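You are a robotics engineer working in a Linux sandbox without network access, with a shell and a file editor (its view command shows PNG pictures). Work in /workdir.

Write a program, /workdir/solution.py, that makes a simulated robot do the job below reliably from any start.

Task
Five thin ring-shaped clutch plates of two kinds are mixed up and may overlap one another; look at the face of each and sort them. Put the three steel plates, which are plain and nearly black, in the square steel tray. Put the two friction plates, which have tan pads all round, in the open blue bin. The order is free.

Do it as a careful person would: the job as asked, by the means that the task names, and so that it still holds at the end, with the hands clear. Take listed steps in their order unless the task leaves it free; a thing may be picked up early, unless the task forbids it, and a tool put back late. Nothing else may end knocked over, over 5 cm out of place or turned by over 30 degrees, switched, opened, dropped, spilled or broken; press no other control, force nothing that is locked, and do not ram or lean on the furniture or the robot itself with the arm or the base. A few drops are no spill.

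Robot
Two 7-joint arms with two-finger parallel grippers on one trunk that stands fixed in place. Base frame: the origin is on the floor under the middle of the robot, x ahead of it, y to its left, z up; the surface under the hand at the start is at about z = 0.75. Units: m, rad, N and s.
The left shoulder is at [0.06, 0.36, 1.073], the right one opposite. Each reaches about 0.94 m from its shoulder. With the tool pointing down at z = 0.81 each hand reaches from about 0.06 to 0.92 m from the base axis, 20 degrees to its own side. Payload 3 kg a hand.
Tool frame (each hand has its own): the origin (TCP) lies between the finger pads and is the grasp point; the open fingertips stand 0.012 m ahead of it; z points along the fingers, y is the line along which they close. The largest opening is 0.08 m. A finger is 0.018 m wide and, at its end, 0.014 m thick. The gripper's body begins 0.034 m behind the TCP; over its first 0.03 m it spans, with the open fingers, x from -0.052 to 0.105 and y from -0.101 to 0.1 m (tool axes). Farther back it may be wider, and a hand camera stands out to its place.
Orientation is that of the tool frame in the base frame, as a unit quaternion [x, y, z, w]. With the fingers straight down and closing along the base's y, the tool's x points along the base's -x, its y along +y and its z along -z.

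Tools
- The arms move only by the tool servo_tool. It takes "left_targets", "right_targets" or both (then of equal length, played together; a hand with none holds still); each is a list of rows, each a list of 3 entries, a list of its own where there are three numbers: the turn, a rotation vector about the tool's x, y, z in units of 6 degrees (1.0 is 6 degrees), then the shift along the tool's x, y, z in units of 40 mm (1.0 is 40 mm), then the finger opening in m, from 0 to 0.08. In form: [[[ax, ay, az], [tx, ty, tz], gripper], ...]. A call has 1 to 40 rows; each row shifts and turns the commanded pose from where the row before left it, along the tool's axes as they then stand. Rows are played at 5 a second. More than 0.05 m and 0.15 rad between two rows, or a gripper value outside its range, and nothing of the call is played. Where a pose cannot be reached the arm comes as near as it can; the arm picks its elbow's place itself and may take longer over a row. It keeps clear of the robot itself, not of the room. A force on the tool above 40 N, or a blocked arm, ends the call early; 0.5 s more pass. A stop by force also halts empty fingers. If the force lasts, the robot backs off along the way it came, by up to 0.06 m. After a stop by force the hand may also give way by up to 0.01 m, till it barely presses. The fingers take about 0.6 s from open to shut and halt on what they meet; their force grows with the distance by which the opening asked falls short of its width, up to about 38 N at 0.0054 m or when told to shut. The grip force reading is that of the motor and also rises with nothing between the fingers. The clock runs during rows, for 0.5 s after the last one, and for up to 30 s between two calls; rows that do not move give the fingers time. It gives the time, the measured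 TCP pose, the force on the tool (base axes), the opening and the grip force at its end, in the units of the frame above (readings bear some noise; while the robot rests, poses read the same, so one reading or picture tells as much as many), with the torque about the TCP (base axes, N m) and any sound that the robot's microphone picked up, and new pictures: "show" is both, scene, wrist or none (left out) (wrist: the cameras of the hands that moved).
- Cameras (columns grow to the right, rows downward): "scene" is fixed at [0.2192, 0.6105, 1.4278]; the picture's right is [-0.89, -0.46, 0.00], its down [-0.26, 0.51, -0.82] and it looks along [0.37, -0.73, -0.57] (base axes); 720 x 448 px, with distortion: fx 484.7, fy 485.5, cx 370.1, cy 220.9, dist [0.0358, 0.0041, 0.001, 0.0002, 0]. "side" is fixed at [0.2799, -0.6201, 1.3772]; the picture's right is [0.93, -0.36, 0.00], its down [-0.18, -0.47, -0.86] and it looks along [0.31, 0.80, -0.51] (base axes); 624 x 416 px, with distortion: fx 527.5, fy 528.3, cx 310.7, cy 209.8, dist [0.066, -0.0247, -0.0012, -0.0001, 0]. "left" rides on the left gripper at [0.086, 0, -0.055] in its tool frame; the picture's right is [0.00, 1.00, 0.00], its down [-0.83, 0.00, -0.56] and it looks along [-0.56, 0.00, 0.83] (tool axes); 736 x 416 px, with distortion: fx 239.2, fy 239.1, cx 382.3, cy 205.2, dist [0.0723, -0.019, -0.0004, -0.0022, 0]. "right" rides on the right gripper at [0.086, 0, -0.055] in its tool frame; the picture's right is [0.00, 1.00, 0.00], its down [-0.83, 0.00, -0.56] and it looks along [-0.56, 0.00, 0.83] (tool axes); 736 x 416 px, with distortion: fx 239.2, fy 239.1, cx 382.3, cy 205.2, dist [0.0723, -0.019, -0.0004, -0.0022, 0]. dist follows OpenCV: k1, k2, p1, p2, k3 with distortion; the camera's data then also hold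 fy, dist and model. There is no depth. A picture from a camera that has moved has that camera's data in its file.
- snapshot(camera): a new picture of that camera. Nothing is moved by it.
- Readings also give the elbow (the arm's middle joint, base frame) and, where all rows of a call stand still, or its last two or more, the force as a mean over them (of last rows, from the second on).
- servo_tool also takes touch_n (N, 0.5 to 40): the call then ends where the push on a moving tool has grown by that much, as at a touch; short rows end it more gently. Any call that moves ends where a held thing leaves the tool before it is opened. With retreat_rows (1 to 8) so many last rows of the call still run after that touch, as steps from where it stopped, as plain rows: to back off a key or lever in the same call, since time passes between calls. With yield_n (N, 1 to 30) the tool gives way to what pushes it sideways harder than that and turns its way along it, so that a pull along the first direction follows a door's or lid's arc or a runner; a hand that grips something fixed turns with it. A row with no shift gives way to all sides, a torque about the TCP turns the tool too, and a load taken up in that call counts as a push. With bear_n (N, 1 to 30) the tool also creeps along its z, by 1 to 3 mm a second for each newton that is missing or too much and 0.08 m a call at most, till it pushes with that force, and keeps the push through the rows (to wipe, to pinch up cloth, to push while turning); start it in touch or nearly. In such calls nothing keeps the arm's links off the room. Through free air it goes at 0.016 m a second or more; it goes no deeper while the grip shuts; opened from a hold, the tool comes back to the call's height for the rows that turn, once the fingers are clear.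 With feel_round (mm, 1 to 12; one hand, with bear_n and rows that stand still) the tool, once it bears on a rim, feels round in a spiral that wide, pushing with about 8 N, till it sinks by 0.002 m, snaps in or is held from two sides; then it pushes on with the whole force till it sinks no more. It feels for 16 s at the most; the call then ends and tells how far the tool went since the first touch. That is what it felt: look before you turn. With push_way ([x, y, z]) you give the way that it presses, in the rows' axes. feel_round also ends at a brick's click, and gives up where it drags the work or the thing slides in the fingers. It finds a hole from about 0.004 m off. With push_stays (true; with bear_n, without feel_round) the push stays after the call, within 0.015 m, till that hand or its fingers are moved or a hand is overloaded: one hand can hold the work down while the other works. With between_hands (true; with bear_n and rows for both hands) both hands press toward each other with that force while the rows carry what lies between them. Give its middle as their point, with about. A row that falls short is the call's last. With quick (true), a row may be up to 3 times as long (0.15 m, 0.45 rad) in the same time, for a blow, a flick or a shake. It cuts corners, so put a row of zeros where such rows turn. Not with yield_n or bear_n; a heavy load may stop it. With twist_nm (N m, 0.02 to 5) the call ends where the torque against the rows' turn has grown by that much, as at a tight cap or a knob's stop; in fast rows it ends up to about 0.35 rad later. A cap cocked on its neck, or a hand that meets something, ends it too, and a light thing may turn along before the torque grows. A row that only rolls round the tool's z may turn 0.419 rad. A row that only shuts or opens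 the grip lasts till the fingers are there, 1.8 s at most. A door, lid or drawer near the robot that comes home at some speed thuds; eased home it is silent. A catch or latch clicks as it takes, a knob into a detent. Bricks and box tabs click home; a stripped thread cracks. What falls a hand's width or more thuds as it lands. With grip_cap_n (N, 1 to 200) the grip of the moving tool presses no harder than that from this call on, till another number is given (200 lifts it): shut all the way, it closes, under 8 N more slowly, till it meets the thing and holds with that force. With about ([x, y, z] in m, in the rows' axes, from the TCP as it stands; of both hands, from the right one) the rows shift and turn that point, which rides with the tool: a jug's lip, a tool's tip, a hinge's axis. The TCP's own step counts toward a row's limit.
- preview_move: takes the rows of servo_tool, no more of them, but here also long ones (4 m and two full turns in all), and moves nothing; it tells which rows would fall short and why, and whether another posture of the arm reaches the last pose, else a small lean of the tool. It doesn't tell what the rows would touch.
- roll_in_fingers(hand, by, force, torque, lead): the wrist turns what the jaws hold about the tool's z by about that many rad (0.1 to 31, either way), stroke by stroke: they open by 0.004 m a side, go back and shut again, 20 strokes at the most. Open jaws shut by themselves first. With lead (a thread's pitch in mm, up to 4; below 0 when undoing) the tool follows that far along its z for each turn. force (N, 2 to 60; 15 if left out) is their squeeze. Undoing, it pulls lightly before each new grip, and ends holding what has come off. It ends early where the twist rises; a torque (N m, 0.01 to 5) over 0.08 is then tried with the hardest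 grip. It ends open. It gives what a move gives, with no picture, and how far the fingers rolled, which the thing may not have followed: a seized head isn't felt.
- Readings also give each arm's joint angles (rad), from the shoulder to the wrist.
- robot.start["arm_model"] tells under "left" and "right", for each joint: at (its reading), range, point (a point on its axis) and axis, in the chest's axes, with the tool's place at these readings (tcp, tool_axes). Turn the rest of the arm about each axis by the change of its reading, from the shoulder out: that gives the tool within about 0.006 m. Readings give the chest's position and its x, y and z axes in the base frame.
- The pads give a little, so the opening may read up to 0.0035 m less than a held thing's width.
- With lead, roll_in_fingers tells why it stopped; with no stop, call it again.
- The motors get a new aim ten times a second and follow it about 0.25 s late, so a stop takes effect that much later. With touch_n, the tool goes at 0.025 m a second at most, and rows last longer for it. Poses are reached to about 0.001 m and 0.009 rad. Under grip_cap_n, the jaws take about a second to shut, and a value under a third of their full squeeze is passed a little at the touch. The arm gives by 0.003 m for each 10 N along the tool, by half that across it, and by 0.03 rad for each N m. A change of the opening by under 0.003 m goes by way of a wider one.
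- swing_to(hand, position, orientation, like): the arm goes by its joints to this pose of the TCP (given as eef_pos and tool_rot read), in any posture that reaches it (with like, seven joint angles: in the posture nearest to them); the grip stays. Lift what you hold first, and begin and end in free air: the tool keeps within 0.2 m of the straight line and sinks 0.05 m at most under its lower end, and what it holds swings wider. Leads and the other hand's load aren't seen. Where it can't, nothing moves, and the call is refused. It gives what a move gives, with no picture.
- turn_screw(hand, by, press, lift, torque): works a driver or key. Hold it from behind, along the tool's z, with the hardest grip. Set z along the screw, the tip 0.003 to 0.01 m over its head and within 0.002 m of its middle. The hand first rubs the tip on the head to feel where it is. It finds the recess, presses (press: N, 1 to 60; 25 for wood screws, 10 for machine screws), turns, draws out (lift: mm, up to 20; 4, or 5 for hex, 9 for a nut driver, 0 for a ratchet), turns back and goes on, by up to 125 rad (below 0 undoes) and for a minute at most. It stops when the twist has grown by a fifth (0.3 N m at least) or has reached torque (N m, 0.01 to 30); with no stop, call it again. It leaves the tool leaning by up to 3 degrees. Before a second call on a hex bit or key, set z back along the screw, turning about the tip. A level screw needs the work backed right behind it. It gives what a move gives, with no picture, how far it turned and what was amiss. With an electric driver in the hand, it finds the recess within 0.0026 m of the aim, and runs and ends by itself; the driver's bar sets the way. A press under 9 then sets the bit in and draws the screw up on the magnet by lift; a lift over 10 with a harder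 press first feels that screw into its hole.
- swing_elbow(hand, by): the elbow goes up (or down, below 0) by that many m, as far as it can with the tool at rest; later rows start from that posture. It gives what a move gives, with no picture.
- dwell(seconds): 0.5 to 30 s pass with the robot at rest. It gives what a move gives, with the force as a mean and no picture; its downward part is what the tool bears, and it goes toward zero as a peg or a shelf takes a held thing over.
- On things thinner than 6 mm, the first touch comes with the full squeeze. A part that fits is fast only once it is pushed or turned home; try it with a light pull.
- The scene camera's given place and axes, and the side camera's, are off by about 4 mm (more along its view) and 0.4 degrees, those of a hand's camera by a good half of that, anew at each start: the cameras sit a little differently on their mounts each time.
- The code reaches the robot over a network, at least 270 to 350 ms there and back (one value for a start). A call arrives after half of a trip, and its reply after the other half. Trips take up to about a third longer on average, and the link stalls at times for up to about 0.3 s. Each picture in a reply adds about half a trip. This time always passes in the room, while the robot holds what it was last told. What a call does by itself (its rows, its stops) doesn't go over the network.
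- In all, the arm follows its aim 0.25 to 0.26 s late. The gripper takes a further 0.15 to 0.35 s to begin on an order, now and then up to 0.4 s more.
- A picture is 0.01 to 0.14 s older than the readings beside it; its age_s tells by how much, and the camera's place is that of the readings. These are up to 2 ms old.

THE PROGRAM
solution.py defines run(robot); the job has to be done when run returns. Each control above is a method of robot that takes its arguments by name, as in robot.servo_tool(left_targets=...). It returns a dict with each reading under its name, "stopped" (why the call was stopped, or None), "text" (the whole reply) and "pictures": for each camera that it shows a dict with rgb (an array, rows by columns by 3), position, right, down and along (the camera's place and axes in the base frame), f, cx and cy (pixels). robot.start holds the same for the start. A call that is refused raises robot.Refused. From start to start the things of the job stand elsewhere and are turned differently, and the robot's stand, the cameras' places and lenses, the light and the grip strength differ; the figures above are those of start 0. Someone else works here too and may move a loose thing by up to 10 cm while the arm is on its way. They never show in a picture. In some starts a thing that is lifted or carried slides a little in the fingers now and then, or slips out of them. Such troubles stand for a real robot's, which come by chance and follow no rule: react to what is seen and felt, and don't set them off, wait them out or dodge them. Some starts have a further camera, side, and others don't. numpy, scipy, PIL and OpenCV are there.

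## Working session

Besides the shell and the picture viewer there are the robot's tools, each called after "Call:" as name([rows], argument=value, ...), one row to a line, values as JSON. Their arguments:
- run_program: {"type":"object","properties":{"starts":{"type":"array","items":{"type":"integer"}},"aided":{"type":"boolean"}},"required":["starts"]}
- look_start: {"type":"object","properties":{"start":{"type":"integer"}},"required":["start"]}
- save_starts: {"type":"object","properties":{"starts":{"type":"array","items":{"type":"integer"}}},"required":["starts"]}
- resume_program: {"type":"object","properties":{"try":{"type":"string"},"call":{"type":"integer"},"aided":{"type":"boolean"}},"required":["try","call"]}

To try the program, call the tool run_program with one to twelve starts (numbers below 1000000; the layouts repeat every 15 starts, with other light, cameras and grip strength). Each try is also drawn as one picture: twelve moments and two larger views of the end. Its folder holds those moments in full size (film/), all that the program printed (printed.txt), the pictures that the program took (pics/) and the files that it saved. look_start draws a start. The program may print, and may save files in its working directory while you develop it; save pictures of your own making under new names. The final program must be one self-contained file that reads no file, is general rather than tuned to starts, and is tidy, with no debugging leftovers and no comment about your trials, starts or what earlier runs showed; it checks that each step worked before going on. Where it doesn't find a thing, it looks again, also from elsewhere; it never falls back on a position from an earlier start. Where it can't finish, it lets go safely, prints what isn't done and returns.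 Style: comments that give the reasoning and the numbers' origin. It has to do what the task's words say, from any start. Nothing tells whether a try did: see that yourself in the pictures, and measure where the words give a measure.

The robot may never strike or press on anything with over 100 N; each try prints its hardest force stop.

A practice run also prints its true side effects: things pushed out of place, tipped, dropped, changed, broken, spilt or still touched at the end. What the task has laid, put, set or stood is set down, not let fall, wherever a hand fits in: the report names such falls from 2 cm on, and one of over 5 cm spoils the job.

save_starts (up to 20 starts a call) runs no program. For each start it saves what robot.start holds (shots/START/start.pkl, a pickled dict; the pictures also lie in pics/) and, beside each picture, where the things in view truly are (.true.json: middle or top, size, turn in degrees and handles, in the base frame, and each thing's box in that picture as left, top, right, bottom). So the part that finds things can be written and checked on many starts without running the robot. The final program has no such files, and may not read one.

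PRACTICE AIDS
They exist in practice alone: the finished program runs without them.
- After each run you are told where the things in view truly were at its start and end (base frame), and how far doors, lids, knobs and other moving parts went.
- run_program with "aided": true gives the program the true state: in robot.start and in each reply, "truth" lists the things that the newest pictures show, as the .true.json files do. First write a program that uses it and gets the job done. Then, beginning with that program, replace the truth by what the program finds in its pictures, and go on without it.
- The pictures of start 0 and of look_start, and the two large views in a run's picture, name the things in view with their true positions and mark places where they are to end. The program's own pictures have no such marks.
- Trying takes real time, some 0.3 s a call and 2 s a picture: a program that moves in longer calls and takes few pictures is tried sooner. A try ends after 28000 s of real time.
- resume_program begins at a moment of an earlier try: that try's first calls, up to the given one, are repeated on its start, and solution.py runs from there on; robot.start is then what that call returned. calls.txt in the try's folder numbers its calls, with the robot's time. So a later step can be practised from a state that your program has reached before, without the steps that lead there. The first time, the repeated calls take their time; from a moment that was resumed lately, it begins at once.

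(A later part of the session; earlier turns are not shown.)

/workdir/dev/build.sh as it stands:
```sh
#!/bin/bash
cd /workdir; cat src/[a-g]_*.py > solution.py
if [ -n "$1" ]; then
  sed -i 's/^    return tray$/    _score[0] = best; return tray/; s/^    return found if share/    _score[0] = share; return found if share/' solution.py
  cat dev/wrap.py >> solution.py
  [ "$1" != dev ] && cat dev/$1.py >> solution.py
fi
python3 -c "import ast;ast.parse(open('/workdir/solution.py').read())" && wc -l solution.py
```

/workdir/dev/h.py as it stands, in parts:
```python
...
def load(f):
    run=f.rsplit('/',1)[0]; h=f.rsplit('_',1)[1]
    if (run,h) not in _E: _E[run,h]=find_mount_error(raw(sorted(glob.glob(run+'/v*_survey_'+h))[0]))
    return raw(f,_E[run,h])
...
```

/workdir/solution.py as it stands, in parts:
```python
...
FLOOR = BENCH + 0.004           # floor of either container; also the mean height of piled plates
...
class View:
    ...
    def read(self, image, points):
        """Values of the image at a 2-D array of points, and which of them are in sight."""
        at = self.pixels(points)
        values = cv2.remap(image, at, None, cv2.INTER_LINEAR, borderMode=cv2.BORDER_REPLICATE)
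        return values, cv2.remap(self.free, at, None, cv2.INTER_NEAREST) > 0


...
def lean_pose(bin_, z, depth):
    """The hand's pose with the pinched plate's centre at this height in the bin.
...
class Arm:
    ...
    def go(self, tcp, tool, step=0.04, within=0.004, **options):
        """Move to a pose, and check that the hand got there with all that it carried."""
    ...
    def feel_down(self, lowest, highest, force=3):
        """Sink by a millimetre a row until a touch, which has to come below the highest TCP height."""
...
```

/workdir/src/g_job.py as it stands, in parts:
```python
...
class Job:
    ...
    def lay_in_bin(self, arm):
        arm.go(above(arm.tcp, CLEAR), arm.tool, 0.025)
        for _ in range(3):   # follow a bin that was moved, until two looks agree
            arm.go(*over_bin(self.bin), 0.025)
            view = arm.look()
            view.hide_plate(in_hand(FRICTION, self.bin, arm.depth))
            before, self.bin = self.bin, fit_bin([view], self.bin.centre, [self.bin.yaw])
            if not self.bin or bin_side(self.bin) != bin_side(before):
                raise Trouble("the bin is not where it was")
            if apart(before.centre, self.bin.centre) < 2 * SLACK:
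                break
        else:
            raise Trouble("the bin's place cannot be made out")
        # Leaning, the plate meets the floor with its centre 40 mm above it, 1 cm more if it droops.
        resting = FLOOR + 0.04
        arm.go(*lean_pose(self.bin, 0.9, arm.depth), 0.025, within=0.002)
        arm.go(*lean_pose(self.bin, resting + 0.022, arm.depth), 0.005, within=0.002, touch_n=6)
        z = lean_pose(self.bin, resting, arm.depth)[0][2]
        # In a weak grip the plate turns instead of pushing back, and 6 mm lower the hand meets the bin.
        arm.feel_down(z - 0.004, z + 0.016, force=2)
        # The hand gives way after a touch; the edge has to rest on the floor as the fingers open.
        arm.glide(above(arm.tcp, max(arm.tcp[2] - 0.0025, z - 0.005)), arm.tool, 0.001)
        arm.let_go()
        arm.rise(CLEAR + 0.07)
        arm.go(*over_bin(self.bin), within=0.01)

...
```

View /workdir/runs/025_start70/film.png

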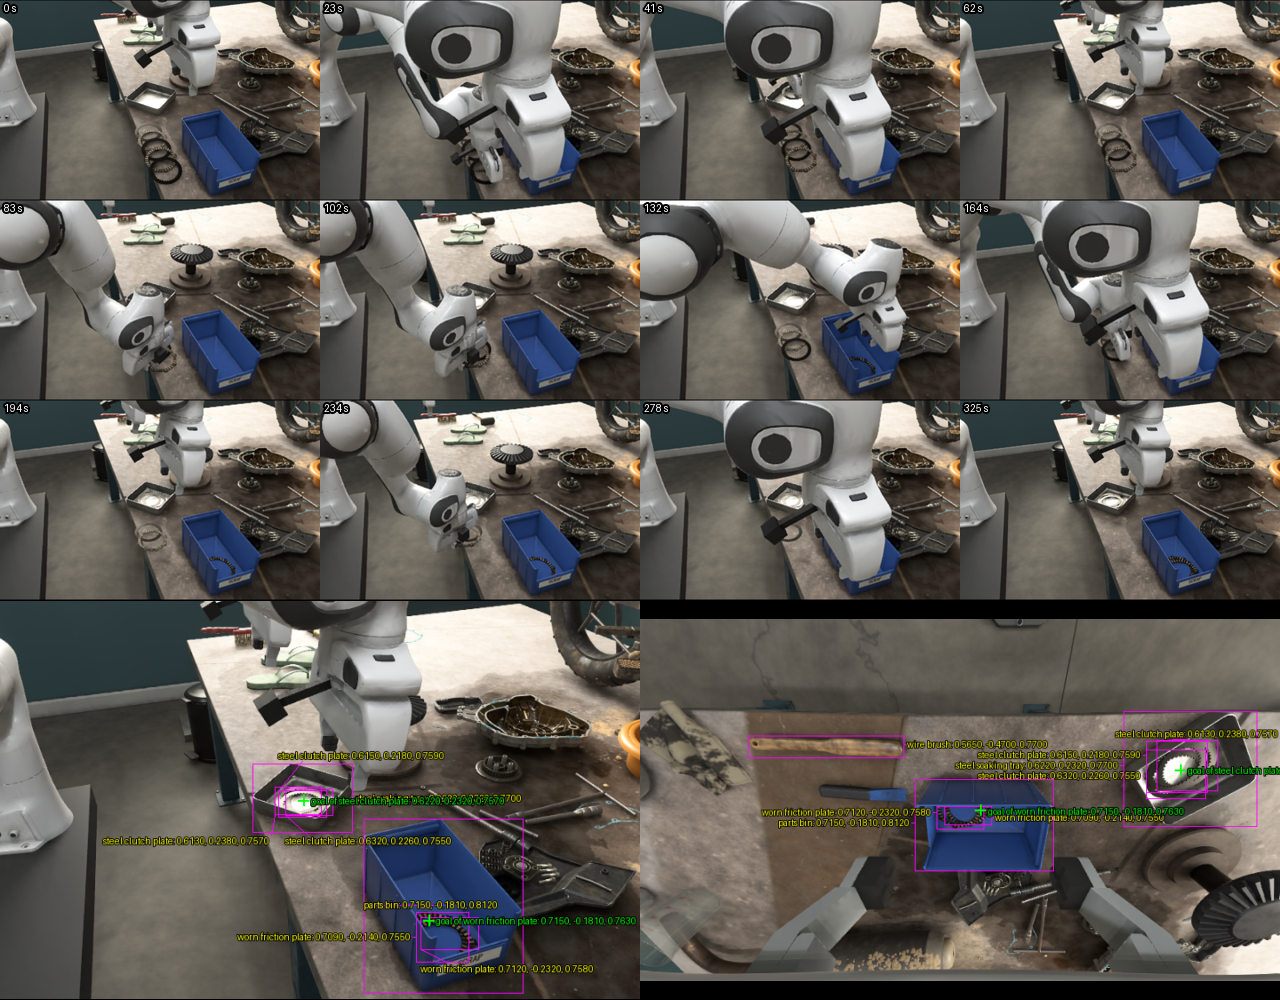

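```bash
cd /workdir && cp solution.py dev/solution_025.py && cp -r src dev/src_025 && cat dev/fr.py && python3 dev/fr.py runs/021_* runs/020_* 2>&1 | cut -c1-200; dev/build.sh dev
```

```text
import sys,re,glob,pickle
exec(open('/workdir/dev/inhand.py').read().split("if __name__")[0])
for d in sys.argv[1:]:
    L=open(d+'/log.txt').read().split('\n'); line=''
    for l in L:
        if '40 N' in l or 'left the tool' in l: print('   !!',l[:170])
        m=re.match(r'([\d.]+) (\w+) (\w) (\d+) \[(.*?)\] w ([\d.e-]+) f ([\d.e-]+) F \[(.*?)\](.*)',l)
        k=re.match(r'LOOK (\d+) layinbin',l)
        if k and line:
            f=glob.glob(f'{d}/v{int(k[1]):02d}_*.pkl')[0]; v=load(f)
            r=min((inhand(v,(0,0.0485,z)) for z in (0.001,0.006)),key=lambda r:-r[2]); line+=' <x%.0f z%.1f t%.0f>'%(r[0][0],r[0][2],r[1][0])
        if not m: continue
        w=float(m[6])*1000; p=[float(x) for x in m[5].split()]
        if m[2]=='draw_over_edge': line+='.'; 
        elif w<15 :
            if m[2]=='set_grip': line+=' x%.3f z%.1f f%.0f:'%(p[0],p[2]*1000-750,float(m[7]))
            line+=' %.1f'%w
            if m[2]=='feel_down': line+='[z%.1f%s]'%(p[2]*1000-750,'' if 'changed' in m[9] else '~')
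        elif line and w>17: print(d[5:],line,'| rel z%.1f F'%(p[2]*1000-750),m[8]); line=''
021_start41 .... x0.435 z6.2 f36: 10.2 10.2 10.2 10.2 10.2 <x5 z1.2 t-2> 10.2 10.2 10.2[z82.1] 10.2 | rel z79.9 F -0.8, -0.5, -0.2
021_start41 .... x0.435 z5.7 f36: 10.1 10.1 10.1 10.1 10.1 <x2 z1.9 t-1> 10.1 10.1 10.1[z82.4] 10.1 | rel z79.9 F 0.1, 1.1, -0.2
021_start42 .... x0.481 z6.9 f30: 10.1 10.1 10.1 10.1 10.0 <x3 z0.3 t1> 10.0 10.0 10.0 10.0[z81.5] 10.0 | rel z79.0 F 0.2, 0.7, 0.2
021_start42 .... x0.483 z5.8 f30: 10.0 10.0 10.0 10.0 10.0 <x3 z2.6 t-1> 10.0 10.0 10.0[z85.0] 10.0 | rel z82.0 F 0.4, 0.2, -0.6
021_start43 .... x0.485 z5.7 f23: 10.4 10.4 10.4 10.4 10.4 <x3 z-0.4 t3> 10.4 10.4 10.4[z78.8~] 10.3 | rel z76.7 F -0.2, -0.2, 1.3
021_start43 .... x0.484 z5.8 f23: 10.3 10.3 10.3 10.3 10.2 <x3 z0.4 t3> 10.2 10.2 10.2[z78.7] 10.2 | rel z77.2 F -0.4, -0.3, 0.1
021_start44 .... x0.531 z6.6 f42: 9.6 9.6 9.6 9.6 9.6 <x4 z2.8 t-2> 9.6 9.6 9.6 9.6[z81.4] 9.6 | rel z78.7 F 0.1, 0.1, -0.5
021_start44 .... x0.535 z6.1 f42: 10.1 10.1 10.1 10.1 10.1 <x2 z2.5 t-1> 10.1 10.1 10.1 10.1[z85.9] 10.1 | rel z83.2 F 0.2, 0.3, 0.1
021_start45 .... x0.434 z7.3 f36: 10.2 10.2 10.2 10.2 10.2 <x5 z2.1 t-1> 10.2 10.2 10.2[z82.4] 10.2 | rel z79.9 F 0.1, 0.1, -0.3
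021_start45 .... x0.431 z6.7 f36: 10.0 10.0 10.0 10.0 10.0 <x1 z3.3 t-1> 10.0 10.0 10.0 10.0[z82.7] 10.0 | rel z80.7 F 0.0, -0.3, 0.8
021_start46 .... x0.434 z7.0 f30: 10.1 10.1 10.1 10.1 10.1 <x3 z1.9 t1> 10.1 10.1 10.1[z84.4] 10.1 | rel z82.3 F -0.1, -0.2, -0.7
021_start46 .... x0.433 z5.9 f30: 10.2 10.2 10.2 10.2 10.2 <x-0 z1.5 t-1> 10.2 10.2 10.2[z85.1] 10.2 | rel z82.5 F 0.1, 0.3, 0.4
021_start47 .... x0.433 z6.4 f29: 10.3 10.3 10.3 10.3 10.3 <x-2 z1.6 t-1> 10.3 10.3 10.3[z82.4] 10.3 | rel z80.4 F -0.3, -0.3, -0.4
021_start47 .... x0.433 z6.1 f29: 10.3 10.3 10.3 10.3 10.3 <x1 z2.0 t-1> 10.3 10.3 10.3[z82.5] 10.3 | rel z80.3 F 0.0, 0.4, 0.1
021_start48 .... x0.484 z5.4 f31: 10.5 10.5 10.5 10.5 10.5 <x2 z1.9 t-1> 10.5 10.5 10.5[z82.2] 10.5 | rel z79.6 F 0.1, -0.6, -0.1
021_start48 .... x0.483 z6.3 f32: 10.3 10.3 10.3 10.3 10.3 <x2 z2.9 t-1> 10.3 10.3 10.3[z85.9] 10.3 | rel z83.8 F -0.9, 0.2, 0.1
021_start49 .... x0.434 z7.1 f41: 10.0 10.0 10.0 10.0 10.0 <x8 z1.5 t-2> 10.0 10.0 10.0[z82.7] 10.0 | rel z79.9 F 0.2, 0.2, 0.3
021_start49 .... x0.432 z6.1 f41: 10.1 10.1 10.1 10.1 10.1 <x0 z2.1 t-2> 10.1 10.1 10.1[z82.9] 10.1 | rel z80.3 F 0.2, 0.3, -0.1
021_start50 .... x0.434 z6.1 f38: 10.0 10.0 10.0 10.0 10.0 <x3 z1.3 t-2> 10.0 10.0 10.0[z81.2] 10.0 | rel z78.5 F 0.5, -0.2, 0.2
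021_start50 .... x0.434 z5.9 f38: 10.2 10.2 10.2 10.2 10.1 <x3 z4.2 t-0> 10.1 10.1 10.1[z86.9] 10.1 | rel z84.2 F 0.1, -0.4, -0.6
021_start51 .... x0.534 z5.4 f38: 10.3 10.3 10.3 10.3 10.3 <x5 z0.1 t-1> 10.3 10.2 10.2[z81.6] 10.2 | rel z78.6 F -0.3, 0.9, -0.1
021_start51 .... x0.534 z5.9 f38: 10.1 10.1 10.1 10.1 10.1 <x1 z1.6 t-2> 10.1 10.1 10.1[z85.3] 10.1 | rel z82.6 F -1.0, 0.5, 0.4
021_start52 .... x0.485 z6.0 f35: 10.0 10.0 10.0 10.0 10.0 <x3 z1.9 t-2> 10.0 10.0 10.0[z81.3] 10.0 | rel z79.1 F -0.2, 0.2, 0.2
021_start52  x0.550 z12.5 f35: 10.6 10.6 10.6 10.6 <x0 z8.2 t-1> 10.6 10.6 10.6 10.6 | rel z19.7 F -0.1, -0.4, 0.2
021_start52 ..... x0.482 z6.2 f35: 10.3 10.3 10.3 10.3 10.3 <x1 z2.7 t-1> 10.3 10.3 10.3[z85.6] 10.3 | rel z83.5 F 0.2, -0.5, -0.5
020_start12 .... x0.484 z5.0 f42: 10.1 10.1 10.1 10.1 10.1 <x5 z1.8 t-2> 10.0 10.0 10.0[z80.7] 10.0 | rel z78.4 F 0.0, -0.2, 0.4
020_start12 .... x0.483 z6.0 f43: 9.8 9.8 9.8 9.8 9.8 <x4 z2.6 t-2> 9.8 9.8 9.8[z85.2] 9.8 | rel z82.6 F 0.5, 0.1, 0.6
020_start21 .... x0.534 z7.3 f39: 9.9 9.9 9.9 9.9 9.9 <x2 z1.7 t0> 9.9 9.9 9.9 9.9[z82.9] 9.9 | rel z80.6 F 0.4, 0.5, 0.2
020_start21 .... x0.533 z5.7 f39: 10.3 10.3 10.3 10.3 10.3 <x3 z1.8 t-1> 10.3 10.3 10.3[z84.4] 10.3 | rel z81.4 F 0.3, 0.1, 0.3
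020_start24 .... x0.433 z5.9 f39: 10.2 10.2 10.2 10.2 10.2 <x2 z0.7 t-2> 10.2 10.2 10.2[z81.6] 10.2 | rel z79.7 F 0.2, -1.0, -1.0
020_start24 .... x0.433 z5.8 f39: 10.5 10.5 10.5 10.4 9.7 <x7 z-0.7 t1> 9.7 9.7 9.7 9.7[z85.5] 9.6 | rel z82.3 F 0.2, -0.7, -0.6
020_start31 .... x0.433 z6.3 f38: 10.1 10.1 10.0 10.0 10.0 <x2 z0.6 t1> 10.0 10.0 10.0[z82.0] 10.0 | rel z79.8 F 0.0, 0.1, 0.3
020_start31 .... x0.434 z5.7 f38: 10.2 10.2 10.2 10.2 10.2 <x1 z2.0 t-1> 10.1 9.2 9.2[z84.0] 9.2 | rel z81.5 F 0.8, -1.4, -0.2
020_start32 .... x0.434 z5.9 f26: 10.2 10.2 10.2 10.2 9.7 <x5 z1.8 t1> 9.7 9.7 9.6[z82.2] 9.6 | rel z79.9 F -0.2, -0.3, 0.0
020_start32 .... x0.433 z5.9 f26: 10.5 10.5 10.5 10.5 10.2 <x-2 z0.1 t2> 10.2 10.2 10.2[z85.4] 10.1 | rel z83.2 F -0.1, -0.2, 0.3
020_start4 .... x0.433 z6.1 f24: 10.4 10.4 10.4 9.8 9.8 <x5 z3.3 t1> 9.8 9.8 9.8[z82.5] 9.8 | rel z80.3 F 0.1, -0.8, -0.4
020_start4 .... x0.433 z5.7 f24: 10.3 10.3 10.3 10.3 10.1 <x6 z0.6 t2> 10.1 9.9 9.8[z81.5] 9.8 | rel z79.1 F -0.8, 0.3, -0.4
   !! 291.1 feel_down l 19 [0.4966 0.14   0.7624] w 0.0353 f 0.1 F [-1.5, -0.3, -0.2] stopped in row 15 (left hand): the force on the tool passed its limit at 40 N (the reading
945 solution.py
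```

Call:
run_program(starts=[70], aided=true)

```text
start 70: the program ran to its end; ended at 324 s after 146 calls; force stops 0; side effects: none; picture: runs/026_start70/film.png
truly, at the start (base frame, m): steel clutch plate middle [0.549, -0.16, 0.754], turned -90.0 degrees; steel soaking tray middle [0.622, 0.233, 0.77], turned 42.0 degrees; worn friction plate middle [0.549, -0.11, 0.754], turned -90.0 degrees; parts bin middle [0.715, -0.181, 0.812], turned 0.0 degrees; steel clutch plate middle [0.549, -0.06, 0.754], turned -90.0 degrees; worn friction plate middle [0.549, -0.01, 0.753], turned -90.0 degrees; steel clutch plate middle [0.549, 0.04, 0.751], turned -90.0 degrees; low round stool middle [0.866, 0.353, 0.833], turned -90.0 degrees; wire brush middle [0.565, -0.47, 0.77], turned 88.0 degrees; small nut middle [0.904, 0.193, 0.752], turned -80.0 degrees
truly, at the end (base frame, m): steel clutch plate middle [0.633, 0.229, 0.755], turned -90.0 degrees; steel soaking tray middle [0.622, 0.234, 0.77], turned 42.0 degrees; worn friction plate middle [0.707, -0.22, 0.755], turned -11.0 degrees; parts bin middle [0.715, -0.181, 0.812], turned 0.0 degrees; steel clutch plate middle [0.613, 0.241, 0.757], turned -106.0 degrees; worn friction plate middle [0.705, -0.206, 0.758], turned -11.0 degrees; steel clutch plate middle [0.615, 0.222, 0.759], turned -105.0 degrees; wire brush middle [0.565, -0.47, 0.77], turned 88.0 degrees
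The steel plates are in the tray.
The friction plates are in the bin.
```

```bash
cd /workdir && grep -H "Starting over" runs/0{09,10,11,12,13,14,15,18,19,20,21}_*/printed.txt 2>/dev/null | sed 's/\/printed.txt:Starting over//' | cut -c6-140; echo ---; cat runs/016_start5/printed.txt; python3 - <<'E'
s=open('src/g_job.py').read()
old=s[s.index('        # Leaning, the plate meets the floor'):s.index('        # The hand gives way after a touch')]
new='''        # Leaning, the plate meets the floor with its centre 40 mm above it, 1 cm more if it droops.
        resting = FLOOR + 0.04
        arm.go(*lean_pose(self.bin, 0.9, arm.depth), 0.025, within=0.002)
        arm.go(*lean_pose(self.bin, resting + 0.022, arm.depth), 0.005, within=0.002, touch_n=6)
        z = lean_pose(self.bin, resting, arm.depth)[0][2]
        # In a weak grip the plate turns instead of pushing back, and 6 mm lower the hand meets the bin.
        # A touch more than 12 mm early is not the floor, and would leave the plate 5 cm to drop.
        arm.feel_down(z - 0.004, z + 0.012, force=2)
'''
open('src/g_job.py','w').write(s.replace(old,new))
E
dev/build.sh; diff solution.py dev/solution_025.py
```

```text
018_start31: stopped in row 4 (right hand): the held thing left the tool; the commanded pose is now the measured one
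021_start52: the bin is not where it was
---
tray off [-0.094  0.03   0.   ]
Starting over: the left hand met something on its way down
plate off [-0.004  0.048  0.   ]
Starting over: the steel plate is not where it was
bin off [-0.059  0.033  0.   ]
tray off [ 0.024 -0.043  0.   ]
bin off [ 0.022 -0.086  0.   ]
The steel plates are in the tray.
The friction plates are in the bin.
903 solution.py
840,841c840
<         # A touch more than 12 mm early is not the floor, and would leave the plate 5 cm to drop.
<         arm.feel_down(z - 0.004, z + 0.012, force=2)
---
>         arm.feel_down(z - 0.004, z + 0.016, force=2)
```

```bash
cd /workdir && sed -n '14,48p' runs/016_start5/log.txt | cut -c1-190; grep -n "find_tray" runs/016_start5/log.txt | cut -c1-120
```

```text
   grasp_yaws [0, -15, 30, -30, 15]
10.7 park r 8 [ 0.5003 -0.4191  1.1182] w 0.0799 f 0.0 F [0.2, -0.5, -0.3] 
13.8 pick l 10 [ 0.5318 -0.0566  0.9603] w 0.0801 f 0.0 F [0.1, 0.1, 0.5] 
LOOK 2 pick
   find_plates s(0.500,-0.060)0.70 f(0.500,-0.010)0.85
   fit_bin (array([ 0.6678, -0.081 ]), -0.4, 0.98)
16.5 pick l 5 [ 0.4994 -0.0613  0.9199] w 0.036 f 0.1 F [0.3, 0.0, -0.4] 
18.4 pick l 5 [ 0.501  -0.0597  0.8295] w 0.036 f 0.0 F [0.3, 1.9, 0.5] 
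LOOK 3 pick
   find_plates s(0.501,-0.059)0.76 f(0.501,-0.010)0.75
21.9 pick l 11 [ 0.4998 -0.0604  0.7754] w 0.036 f 0.0 F [-0.4, -0.6, 0.6] 
22.9 pick l 1 [ 0.5001 -0.0596  0.7767] w 0.036 f 0.1 F [0.2, 0.4, 0.6] 
27.2 feel_down l 20 [ 0.5006 -0.0587  0.7625] w 0.036 f 0.1 F [0.5, 0.3, -1.0] stopped in row 17 (left hand): the force on the tool changed by as much as was asked; the 
29.0 set_grip l 4 [ 0.5009 -0.0582  0.7626] w 0.0522 f 0.0 F [0.6, -0.3, -0.2] 
30.8 pick l 5 [ 0.5011 -0.0593  0.7826] w 0.0522 f 0.0 F [-0.2, 0.4, 0.4] 
   route_round [([0.501, -0.059], 0), ([0.486, -0.059], 0), ([0.486, 0.343], 0), ([0.486, 0.343], -30)]
32.0 lay_in_tray l 2 [ 0.5011 -0.0587  0.8073] w 0.0522 f 0.0 F [0.6, 1.1, -0.5] 
33.0 lay_in_tray l 1 [ 0.4859 -0.0595  0.8091] w 0.0522 f 0.2 F [0.2, -0.4, -0.3] 
37.6 lay_in_tray l 19 [0.4852 0.3427 0.8078] w 0.0522 f 0.1 F [0.0, -1.0, 0.5] 
39.8 lay_in_tray l 7 [0.4867 0.3438 0.8094] w 0.0522 f 0.0 F [0.5, 0.6, -0.7] 
LOOK 4 layintray
   find_tray (None, None, 0.43)
42.5 lay_in_tray l 7 [0.4862 0.3437 0.9205] w 0.0522 f 0.1 F [-0.4, 0.8, -0.6] 
LOOK 5 layintray
   find_tray (array([0.54  , 0.3181]), 9.0, 0.64)
44.9 lay_in_tray l 5 [0.549  0.3299 0.9209] w 0.0522 f 0.0 F [-0.1, -0.6, -0.8] 
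50.3 lay_in_tray l 23 [0.5498 0.3313 0.8067] w 0.0522 f 0.1 F [0.5, -0.2, -0.5] 
52.7 feel_down l 47 [0.5497 0.3314 0.8023] w 0.0522 f 0.2 F [-0.7, -0.3, -0.3] stopped in row 8 (left hand): the force on the tool changed by as much as was asked; the c
54.0 feel_down l 43 [0.5497 0.3313 0.8023] w 0.0522 f 0.0 F [0.4, 0.1, 0.8] stopped in row 3 (left hand): the force on the tool changed by as much as was asked; the c
55.0 back_out l 1 [0.5485 0.3307 0.8082] w 0.0522 f 0.0 F [0.2, -0.1, 0.4] 
57.2 back_out l 7 [0.5489 0.33   0.9198] w 0.0522 f 0.0 F [0.0, -0.2, -1.3] 
59.0 back_out l 5 [0.4872 0.343  0.92  ] w 0.0522 f 0.1 F [-0.4, 0.3, -1.7] 
61.2 back_out l 7 [0.4866 0.3441 0.8104] w 0.0522 f 0.1 F [-0.7, -0.3, -0.4] 
63.5 back_out l 7 [0.486  0.3423 0.8082] w 0.0522 f 0.0 F [0.1, 1.9, 0.0] 
68.1 back_out l 19 [ 0.4851 -0.0582  0.8079] w 0.0522 f 0.1 F [-0.3, 0.5, -0.4] 
7:   find_tray (array([0.5729, 0.2992]), 15.0, 0.83)
35:   find_tray (None, None, 0.43)
38:   find_tray (array([0.54  , 0.3181]), 9.0, 0.64)
60:   find_tray (array([0.6243, 0.31  ]), 12.0, 0.84)
79:   find_tray (array([0.6243, 0.31  ]), 12.0, 0.84)
107:   find_tray (array([0.6315, 0.3026]), 15.0, 0.54)
119:   find_tray (array([0.6243, 0.31  ]), 12.0, 0.86)
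162:   find_tray (array([0.6243, 0.31  ]), 12.0, 0.86)
187:   find_tray (None, None, 0.43)
190:   find_tray (array([0.6297, 0.3106]), 15.0, 0.59)
204:   find_tray (array([0.6243, 0.31  ]), 12.0, 0.87)
248:   find_tray (array([0.6243, 0.31  ]), 12.0, 0.86)
271:   find_tray (array([0.6322, 0.3066]), 12.0, 0.62)
283:   find_tray (array([0.6243, 0.31  ]), 12.0, 0.87)
```

```bash
cd /workdir && ls -d runs/*_start5; python3 - <<'E'
import glob,pickle
for run in sorted(glob.glob('/workdir/runs/*_start5')):
    o=[]
    for f in sorted(glob.glob(run+'/v*.pkl'))[:10]:
        d=pickle.load(open(f,'rb'))
        t=[t for t in (d.get('truth') or []) if 'tray' in t['name']]
        if t: o.append((f.split('/')[-1][:-4],d['last'].get('clock'),[round(x,3) for x in t[0]['centre'][:2]]))
    print(run); [print('   ',x) for x in o]
E
sed -n '48,60p' runs/016_start5/log.txt | cut -c1-150
```

```text
runs/007_start5
runs/016_start5
/workdir/runs/007_start5
    ('v00_survey_left', 3.5, [0.574, 0.3])
    ('v01_survey_right', 3.5, [0.574, 0.3])
    ('v02_survey_scene', 3.5, [0.574, 0.3])
    ('v03_mid_left', 10.2, [0.574, 0.3])
    ('v04_hover_left', 13.5, [0.574, 0.3])
    ('v05_low_left', 15.2, [0.574, 0.3])
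    ('v06_held_left', 21.6, [0.574, 0.3])
    ('v07_via_left', 27.4, [0.574, 0.3])
    ('v08_overtray_left', 29.4, [0.574, 0.3])
    ('v09_aftertray_left', 40.6, [0.574, 0.3])
/workdir/runs/016_start5
    ('v00_survey_left', 3.5, [0.574, 0.3])
    ('v01_survey_right', 3.5, [0.574, 0.3])
    ('v02_pick_left', 13.8, [0.574, 0.3])
    ('v03_pick_left', 18.4, [0.574, 0.3])
    ('v04_layintray_left', 39.8, [0.574, 0.3])
    ('v05_layintray_left', 42.5, [0.574, 0.3])
    ('v06_survey_left', 85.8, [0.624, 0.308])
    ('v07_survey_right', 85.8, [0.624, 0.308])
    ('v08_pick_left', 94.9, [0.624, 0.308])
    ('v09_survey_left', 101.5, [0.624, 0.308])
68.1 back_out l 19 [ 0.4851 -0.0582  0.8079] w 0.0522 f 0.1 F [-0.3, 0.5, -0.4] 
69.1 back_out l 1 [ 0.5003 -0.0599  0.8083] w 0.0522 f 0.1 F [-0.5, 0.6, -0.5] 
70.3 back_out l 2 [ 0.5012 -0.0593  0.7833] w 0.0522 f 0.1 F [1.4, 0.5, -0.5] 
75.8 back_out l 26 [ 0.5023 -0.0577  0.7629] w 0.0522 f 0.1 F [-0.2, 0.8, 0.1] stopped in row 23 (left hand): the force on the tool changed by as much
77.5 set_grip l 1 [ 0.5024 -0.0577  0.7628] w 0.0406 f 0.0 F [-1.7, 0.4, 0.2] 
80.5 rise l 11 [ 0.5008 -0.0587  0.9798] w 0.0397 f 0.0 F [-0.2, -0.4, 0.4] 
83.3 survey l 10 [0.5512 0.201  1.1201] w 0.0797 f 0.0 F [-0.7, 0.5, 0.9] 
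85.8 survey r 8 [ 0.55   -0.2001  1.1195] w 0.0799 f 0.1 F [-0.1, 0.1, -0.3] 
LOOK 6 survey
LOOK 7 survey
   find_plates s(0.503,-0.055)0.81 f(0.501,-0.009)0.82 s(0.501,0.042)0.67 f(0.501,0.091)0.81 s(0.501,0.142)0.63
   find_plates s(0.500,-0.058)0.82 f(0.498,-0.010)0.82 s(0.498,0.039)0.72 f(0.498,0.090)0.81 s(0.498,0.137)0.88
   find_tray (array([0.6243, 0.31  ]), 12.0, 0.84)
```

```bash
cd /workdir && ls runs/016_start5/film; python3 - <<'E'
from PIL import Image
import glob
fs=sorted(glob.glob('/workdir/runs/016_start5/film/*.png'))[:4]
ims=[Image.open(f).convert('RGB') for f in fs]
w,h=ims[0].size
W=Image.new('RGB',(2*w,2*h))
for i,m in enumerate(ims): W.paste(m,(w*(i%2),h*(i//2)))
W.resize((1100,int(1100*h/w))).save('/workdir/dev/m5.png')
E
```

```text
00_0s.png
01_27s.png
02_45s.png
03_69s.png
04_92s.png
05_120s.png
06_148s.png
07_187s.png
08_225s.png
09_289s.png
10_341s.png
11_400s.png
```

View /workdir/dev/m5.png

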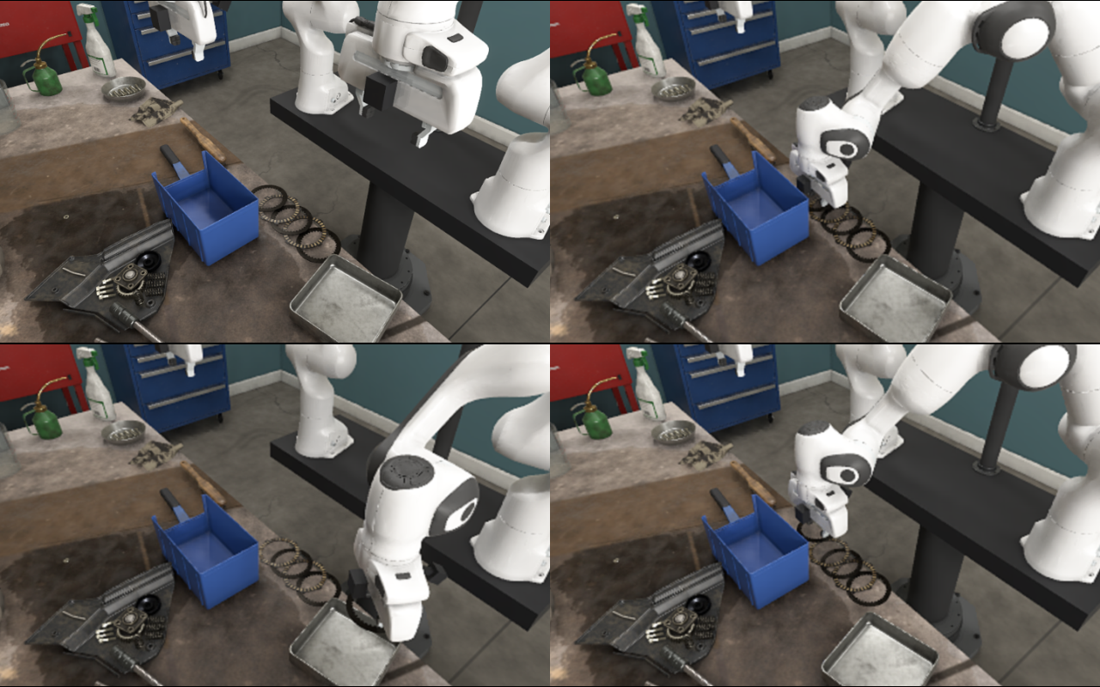

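Call:
run_program(starts=[1052,2003,3049,4010,5016,6052,7013,8004,9010,10016,11007,12013], aided=false)

```text
start 1052: the program ran to its end; ended at 324 s after 148 calls; force stops 0; side effects: none; picture: runs/027_start1052/film.png
truly, at the start (base frame, m): steel clutch plate middle [0.499, -0.11, 0.754], turned -90.0 degrees; steel soaking tray middle [0.72, 0.167, 0.77], turned -97.0 degrees; worn friction plate middle [0.499, -0.06, 0.754], turned -90.0 degrees; parts bin middle [0.665, -0.131, 0.812], turned 0.0 degrees; steel clutch plate middle [0.499, -0.01, 0.754], turned -90.0 degrees; worn friction plate middle [0.499, 0.04, 0.753], turned -90.0 degrees; steel clutch plate middle [0.499, 0.09, 0.751], turned -90.0 degrees; wire brush middle [0.515, -0.42, 0.77], turned 88.0 degrees; blue plastic scraper middle [0.624, -0.394, 0.761], turned 85.0 degrees; low round stool middle [0.816, 0.403, 0.833], turned -90.0 degrees
truly, at the end (base frame, m): steel clutch plate middle [0.73, 0.165, 0.755], turned -135.0 degrees; steel soaking tray middle [0.72, 0.167, 0.77], turned -97.0 degrees; worn friction plate middle [0.658, -0.173, 0.755], turned -16.0 degrees; parts bin middle [0.665, -0.131, 0.812], turned 0.0 degrees; steel clutch plate middle [0.712, 0.177, 0.757], turned -45.0 degrees; worn friction plate middle [0.656, -0.163, 0.758], turned -8.0 degrees; steel clutch plate middle [0.713, 0.151, 0.759], turned -151.0 degrees; wire brush middle [0.515, -0.42, 0.77], turned 88.0 degrees; blue plastic scraper middle [0.624, -0.394, 0.761], turned 85.0 degrees; low round stool middle [0.816, 0.403, 0.833], turned -90.0 degrees
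The steel plates are in the tray.
The friction plates are in the bin.

start 2003: the program ran to its end; ended at 336 s after 146 calls; force stops 0; side effects: none; picture: runs/027_start2003/film.png
truly, at the start (base frame, m): steel clutch plate middle [0.499, -0.06, 0.754], turned -90.0 degrees; steel soaking tray middle [0.554, 0.335, 0.77], turned 69.0 degrees; worn friction plate middle [0.499, -0.01, 0.754], turned -90.0 degrees; parts bin middle [0.665, -0.081, 0.812], turned 0.0 degrees; steel clutch plate middle [0.499, 0.04, 0.754], turned -90.0 degrees; worn friction plate middle [0.499, 0.09, 0.753], turned -90.0 degrees; steel clutch plate middle [0.499, 0.14, 0.751], turned -90.0 degrees; low round stool middle [0.816, 0.453, 0.833], turned -90.0 degrees; wire brush middle [0.515, -0.37, 0.77], turned 88.0 degrees; blue plastic scraper middle [0.624, -0.344, 0.761], turned 85.0 degrees
truly, at the end (base frame, m): steel clutch plate middle [0.57, 0.334, 0.755], turned -75.0 degrees; steel soaking tray middle [0.554, 0.335, 0.77], turned 69.0 degrees; worn friction plate middle [0.661, -0.114, 0.755], turned -8.0 degrees; parts bin middle [0.665, -0.081, 0.812], turned 0.0 degrees; steel clutch plate middle [0.545, 0.344, 0.757], turned -60.0 degrees; worn friction plate middle [0.665, -0.133, 0.758], turned -8.0 degrees; steel clutch plate middle [0.548, 0.32, 0.759], turned -168.0 degrees; wire brush middle [0.515, -0.37, 0.77], turned 88.0 degrees; blue plastic scraper middle [0.624, -0.344, 0.761], turned 85.0 degrees
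The steel plates are in the tray.
The friction plates are in the bin.

start 3049: the program ran to its end; ended at 328 s after 143 calls; force stops 0; side effects: none; picture: runs/027_start3049/film.png
truly, at the start (base frame, m): steel clutch plate middle [0.499, -0.06, 0.754], turned -90.0 degrees; steel soaking tray middle [0.716, 0.198, 0.77], turned 19.0 degrees; worn friction plate middle [0.499, -0.01, 0.754], turned -90.0 degrees; parts bin middle [0.665, -0.081, 0.812], turned 0.0 degrees; steel clutch plate middle [0.499, 0.04, 0.754], turned -90.0 degrees; worn friction plate middle [0.499, 0.09, 0.753], turned -90.0 degrees; steel clutch plate middle [0.499, 0.14, 0.751], turned -90.0 degrees; low round stool middle [0.816, 0.453, 0.833], turned -90.0 degrees; wire brush middle [0.515, -0.37, 0.77], turned 88.0 degrees
truly, at the end (base frame, m): steel clutch plate middle [0.73, 0.195, 0.755], turned -105.0 degrees; steel soaking tray middle [0.716, 0.198, 0.77], turned 19.0 degrees; worn friction plate middle [0.66, -0.12, 0.755], turned -9.0 degrees; parts bin middle [0.665, -0.081, 0.812], turned 0.0 degrees; steel clutch plate middle [0.71, 0.206, 0.757], turned -16.0 degrees; worn friction plate middle [0.66, -0.114, 0.758], turned -8.0 degrees; steel clutch plate middle [0.71, 0.183, 0.759], turned -122.0 degrees; wire brush middle [0.515, -0.37, 0.77], turned 88.0 degrees; blue plastic scraper middle [0.624, -0.344, 0.761], turned 85.0 degrees
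The steel plates are in the tray.
The friction plates are in the bin.

start 4010: the program ran to its end; ended at 329 s after 147 calls; force stops 0; side effects: none; picture: runs/027_start4010/film.png
truly, at the start (base frame, m): steel clutch plate middle [0.499, -0.06, 0.754], turned -90.0 degrees; steel soaking tray middle [0.574, 0.3, 0.77], turned 14.0 degrees; worn friction plate middle [0.499, -0.01, 0.754], turned -90.0 degrees; parts bin middle [0.665, -0.081, 0.812], turned 0.0 degrees; steel clutch plate middle [0.499, 0.04, 0.754], turned -90.0 degrees; worn friction plate middle [0.499, 0.09, 0.753], turned -90.0 degrees; steel clutch plate middle [0.499, 0.14, 0.751], turned -90.0 degrees; wire brush middle [0.515, -0.37, 0.77], turned 88.0 degrees
truly, at the end (base frame, m): steel clutch plate middle [0.587, 0.298, 0.755], turned -121.0 degrees; steel soaking tray middle [0.574, 0.3, 0.77], turned 14.0 degrees; worn friction plate middle [0.657, -0.121, 0.755], turned -9.0 degrees; parts bin middle [0.665, -0.081, 0.812], turned 0.0 degrees; steel clutch plate middle [0.566, 0.311, 0.757], turned -30.0 degrees; worn friction plate middle [0.661, -0.113, 0.758], turned -8.0 degrees; steel clutch plate middle [0.564, 0.291, 0.759], turned -154.0 degrees; wire brush middle [0.515, -0.37, 0.77], turned 88.0 degrees; blue plastic scraper middle [0.624, -0.344, 0.761], turned 85.0 degrees
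The steel plates are in the tray.
The friction plates are in the bin.

start 5016: the program ran to its end; ended at 326 s after 144 calls; force stops 0; side effects: none; picture: runs/027_start5016/film.png
truly, at the start (base frame, m): steel clutch plate middle [0.599, -0.06, 0.754], turned -90.0 degrees; steel soaking tray middle [0.761, 0.223, 0.77], turned 96.0 degrees; worn friction plate middle [0.599, -0.01, 0.754], turned -90.0 degrees; parts bin middle [0.765, -0.081, 0.812], turned 0.0 degrees; steel clutch plate middle [0.599, 0.04, 0.754], turned -90.0 degrees; worn friction plate middle [0.599, 0.09, 0.753], turned -90.0 degrees; steel clutch plate middle [0.599, 0.14, 0.751], turned -90.0 degrees; wire brush middle [0.615, -0.37, 0.77], turned 88.0 degrees
truly, at the end (base frame, m): steel clutch plate middle [0.777, 0.223, 0.755], turned -45.0 degrees; steel soaking tray middle [0.761, 0.223, 0.77], turned 96.0 degrees; worn friction plate middle [0.762, -0.117, 0.755], turned -16.0 degrees; parts bin middle [0.765, -0.081, 0.812], turned 0.0 degrees; steel clutch plate middle [0.757, 0.233, 0.757], turned -30.0 degrees; worn friction plate middle [0.765, -0.136, 0.758], turned -4.0 degrees; steel clutch plate middle [0.759, 0.207, 0.759], turned -136.0 degrees; wire brush middle [0.615, -0.37, 0.77], turned 88.0 degrees; blue plastic scraper middle [0.724, -0.344, 0.761], turned 85.0 degrees
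The steel plates are in the tray.
The friction plates are in the bin.

start 6052: the program ran to its end; ended at 325 s after 146 calls; force stops 0; side effects: none; picture: runs/027_start6052/film.png
truly, at the start (base frame, m): steel clutch plate middle [0.549, -0.16, 0.754], turned -90.0 degrees; steel soaking tray middle [0.768, 0.093, 0.77], turned -102.0 degrees; worn friction plate middle [0.549, -0.11, 0.754], turned -90.0 degrees; parts bin middle [0.715, -0.181, 0.812], turned 0.0 degrees; steel clutch plate middle [0.549, -0.06, 0.754], turned -90.0 degrees; worn friction plate middle [0.549, -0.01, 0.753], turned -90.0 degrees; steel clutch plate middle [0.549, 0.04, 0.751], turned -90.0 degrees; wire brush middle [0.565, -0.47, 0.77], turned 88.0 degrees; blue plastic scraper middle [0.674, -0.444, 0.761], turned 85.0 degrees
truly, at the end (base frame, m): steel clutch plate middle [0.781, 0.091, 0.755], turned -60.0 degrees; steel soaking tray middle [0.768, 0.093, 0.77], turned -102.0 degrees; worn friction plate middle [0.709, -0.22, 0.755], turned -9.0 degrees; parts bin middle [0.715, -0.181, 0.812], turned 0.0 degrees; steel clutch plate middle [0.759, 0.102, 0.757], turned -60.0 degrees; worn friction plate middle [0.714, -0.214, 0.758], turned -7.0 degrees; steel clutch plate middle [0.76, 0.081, 0.759], turned -150.0 degrees; wire brush middle [0.565, -0.47, 0.77], turned 88.0 degrees
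The steel plates are in the tray.
The friction plates are in the bin.

start 7013: the program ran to its end; ended at 319 s after 144 calls; force stops 0; side effects: none; picture: runs/027_start7013/film.png
truly, at the start (base frame, m): steel clutch plate middle [0.499, -0.06, 0.754], turned -90.0 degrees; steel soaking tray middle [0.554, 0.335, 0.77], turned 69.0 degrees; worn friction plate middle [0.499, -0.01, 0.754], turned -90.0 degrees; parts bin middle [0.665, -0.081, 0.812], turned 0.0 degrees; steel clutch plate middle [0.499, 0.04, 0.754], turned -90.0 degrees; worn friction plate middle [0.499, 0.09, 0.753], turned -90.0 degrees; steel clutch plate middle [0.499, 0.14, 0.751], turned -90.0 degrees; wire brush middle [0.515, -0.37, 0.77], turned 88.0 degrees; low round stool middle [0.816, 0.453, 0.833], turned -90.0 degrees; blue plastic scraper middle [0.624, -0.344, 0.761], turned 85.0 degrees
truly, at the end (base frame, m): steel clutch plate middle [0.569, 0.327, 0.755], turned -75.0 degrees; steel soaking tray middle [0.554, 0.336, 0.77], turned 69.0 degrees; worn friction plate middle [0.659, -0.119, 0.755], turned -9.0 degrees; parts bin middle [0.665, -0.081, 0.812], turned 0.0 degrees; steel clutch plate middle [0.547, 0.34, 0.757], turned -61.0 degrees; worn friction plate middle [0.662, -0.135, 0.758], turned -18.0 degrees; steel clutch plate middle [0.548, 0.319, 0.759], turned -165.0 degrees; wire brush middle [0.515, -0.37, 0.77], turned 88.0 degrees; blue plastic scraper middle [0.624, -0.344, 0.761], turned 85.0 degrees
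The steel plates are in the tray.
The friction plates are in the bin.

start 8004: the program ran to its end; ended at 329 s after 145 calls; force stops 0; side effects: none; picture: runs/027_start8004/film.png
truly, at the start (base frame, m): steel clutch plate middle [0.499, -0.11, 0.754], turned -90.0 degrees; steel soaking tray middle [0.693, 0.181, 0.77], turned 96.0 degrees; worn friction plate middle [0.499, -0.06, 0.754], turned -90.0 degrees; parts bin middle [0.665, -0.131, 0.812], turned 0.0 degrees; steel clutch plate middle [0.499, -0.01, 0.754], turned -90.0 degrees; worn friction plate middle [0.499, 0.04, 0.753], turned -90.0 degrees; steel clutch plate middle [0.499, 0.09, 0.751], turned -90.0 degrees; wire brush middle [0.515, -0.42, 0.77], turned 88.0 degrees; blue plastic scraper middle [0.624, -0.394, 0.761], turned 85.0 degrees; low round stool middle [0.816, 0.403, 0.833], turned -90.0 degrees
truly, at the end (base frame, m): steel clutch plate middle [0.707, 0.185, 0.755], turned -45.0 degrees; steel soaking tray middle [0.693, 0.181, 0.77], turned 96.0 degrees; worn friction plate middle [0.654, -0.161, 0.755], turned -10.0 degrees; parts bin middle [0.665, -0.131, 0.812], turned 0.0 degrees; steel clutch plate middle [0.684, 0.196, 0.757], turned -30.0 degrees; worn friction plate middle [0.665, -0.176, 0.758], turned -13.0 degrees; steel clutch plate middle [0.685, 0.17, 0.759], turned -136.0 degrees; wire brush middle [0.515, -0.42, 0.77], turned 88.0 degrees; blue plastic scraper middle [0.624, -0.394, 0.761], turned 85.0 degrees; low round stool middle [0.816, 0.403, 0.833], turned -90.0 degrees
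The steel plates are in the tray.
The friction plates are in the bin.

start 9010: the program ran to its end; ended at 334 s after 147 calls; force stops 0; side effects: none; picture: runs/027_start9010/film.png
truly, at the start (base frame, m): steel clutch plate middle [0.549, -0.16, 0.754], turned -90.0 degrees; steel soaking tray middle [0.622, 0.233, 0.77], turned 42.0 degrees; worn friction plate middle [0.549, -0.11, 0.754], turned -90.0 degrees; parts bin middle [0.715, -0.181, 0.812], turned 0.0 degrees; steel clutch plate middle [0.549, -0.06, 0.754], turned -90.0 degrees; worn friction plate middle [0.549, -0.01, 0.753], turned -90.0 degrees; steel clutch plate middle [0.549, 0.04, 0.751], turned -90.0 degrees; wire brush middle [0.565, -0.47, 0.77], turned 88.0 degrees; blue plastic scraper middle [0.674, -0.444, 0.761], turned 85.0 degrees
truly, at the end (base frame, m): steel clutch plate middle [0.633, 0.234, 0.755], turned -91.0 degrees; steel soaking tray middle [0.622, 0.233, 0.77], turned 42.0 degrees; worn friction plate middle [0.708, -0.214, 0.755], turned -9.0 degrees; parts bin middle [0.715, -0.181, 0.812], turned 0.0 degrees; steel clutch plate middle [0.615, 0.243, 0.757], turned -91.0 degrees; worn friction plate middle [0.713, -0.229, 0.758], turned -10.0 degrees; steel clutch plate middle [0.617, 0.221, 0.759], turned -92.0 degrees; wire brush middle [0.565, -0.47, 0.77], turned 88.0 degrees
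The steel plates are in the tray.
The friction plates are in the bin.

start 10016: the program ran to its end; ended at 333 s after 151 calls; force stops 0; side effects: worn friction plate was let fall 4 cm into its place; picture: runs/027_start10016/film.png
truly, at the start (base frame, m): steel clutch plate middle [0.499, -0.16, 0.754], turned -90.0 degrees; steel soaking tray middle [0.715, 0.1, 0.77], turned -169.0 degrees; worn friction plate middle [0.499, -0.11, 0.754], turned -90.0 degrees; parts bin middle [0.665, -0.181, 0.812], turned 0.0 degrees; steel clutch plate middle [0.499, -0.06, 0.754], turned -90.0 degrees; worn friction plate middle [0.499, -0.01, 0.753], turned -90.0 degrees; steel clutch plate middle [0.499, 0.04, 0.751], turned -90.0 degrees; wire brush middle [0.515, -0.47, 0.77], turned 88.0 degrees; low round stool middle [0.815, 0.353, 0.833], turned -90.0 degrees; blue plastic scraper middle [0.624, -0.444, 0.761], turned 85.0 degrees; small nut middle [0.854, 0.193, 0.752], turned -80.0 degrees; oil spinner cup middle [0.835, -0.156, 0.76], turned -90.0 degrees
truly, at the end (base frame, m): steel clutch plate middle [0.727, 0.102, 0.755], turned -119.0 degrees; steel soaking tray middle [0.716, 0.101, 0.77], turned -169.0 degrees; worn friction plate middle [0.658, -0.215, 0.755], turned -9.0 degrees; parts bin middle [0.665, -0.181, 0.812], turned 0.0 degrees; steel clutch plate middle [0.706, 0.115, 0.757], turned -31.0 degrees; worn friction plate middle [0.664, -0.234, 0.758], turned -7.0 degrees; steel clutch plate middle [0.708, 0.091, 0.759], turned -122.0 degrees; wire brush middle [0.515, -0.47, 0.77], turned 88.0 degrees; low round stool middle [0.815, 0.353, 0.833], turned -90.0 degrees
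The steel plates are in the tray.
The friction plates are in the bin.

start 11007: the program ran to its end; ended at 319 s after 145 calls; force stops 0; side effects: none; picture: runs/027_start11007/film.png
truly, at the start (base frame, m): steel clutch plate middle [0.549, -0.11, 0.754], turned -90.0 degrees; steel soaking tray middle [0.723, 0.154, 0.77], turned 174.0 degrees; worn friction plate middle [0.549, -0.06, 0.754], turned -90.0 degrees; parts bin middle [0.715, -0.131, 0.812], turned 0.0 degrees; steel clutch plate middle [0.549, -0.01, 0.754], turned -90.0 degrees; worn friction plate middle [0.549, 0.04, 0.753], turned -90.0 degrees; steel clutch plate middle [0.549, 0.09, 0.751], turned -90.0 degrees; wire brush middle [0.565, -0.42, 0.77], turned 88.0 degrees
truly, at the end (base frame, m): steel clutch plate middle [0.74, 0.152, 0.755], turned -135.0 degrees; steel soaking tray middle [0.722, 0.153, 0.77], turned 174.0 degrees; worn friction plate middle [0.709, -0.166, 0.755], turned -8.0 degrees; parts bin middle [0.715, -0.131, 0.812], turned 0.0 degrees; steel clutch plate middle [0.721, 0.163, 0.757], turned -45.0 degrees; worn friction plate middle [0.718, -0.187, 0.758], turned -5.0 degrees; steel clutch plate middle [0.721, 0.142, 0.759], turned -150.0 degrees; wire brush middle [0.565, -0.42, 0.77], turned 88.0 degrees; blue plastic scraper middle [0.674, -0.394, 0.761], turned 85.0 degrees
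The steel plates are in the tray.
The friction plates are in the bin.

start 12013: the program ran to its end; ended at 343 s after 150 calls; force stops 0; side effects: none; picture: runs/027_start12013/film.png
truly, at the start (base frame, m): steel clutch plate middle [0.549, -0.11, 0.754], turned -90.0 degrees; steel soaking tray middle [0.744, 0.183, 0.77], turned -168.0 degrees; worn friction plate middle [0.549, -0.06, 0.754], turned -90.0 degrees; parts bin middle [0.715, -0.131, 0.812], turned 0.0 degrees; steel clutch plate middle [0.549, -0.01, 0.754], turned -90.0 degrees; worn friction plate middle [0.549, 0.04, 0.753], turned -90.0 degrees; steel clutch plate middle [0.549, 0.09, 0.751], turned -90.0 degrees; wire brush middle [0.565, -0.42, 0.77], turned 88.0 degrees
truly, at the end (base frame, m): steel clutch plate middle [0.757, 0.182, 0.755], turned -120.0 degrees; steel soaking tray middle [0.744, 0.183, 0.77], turned -168.0 degrees; worn friction plate middle [0.708, -0.172, 0.755], turned -10.0 degrees; parts bin middle [0.715, -0.131, 0.812], turned 0.0 degrees; steel clutch plate middle [0.736, 0.194, 0.757], turned -30.0 degrees; worn friction plate middle [0.712, -0.164, 0.758], turned -7.0 degrees; steel clutch plate middle [0.735, 0.172, 0.759], turned -123.0 degrees; wire brush middle [0.565, -0.42, 0.77], turned 88.0 degrees; blue plastic scraper middle [0.674, -0.394, 0.761], turned 85.0 degrees
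The steel plates are in the tray.
The friction plates are in the bin.
```

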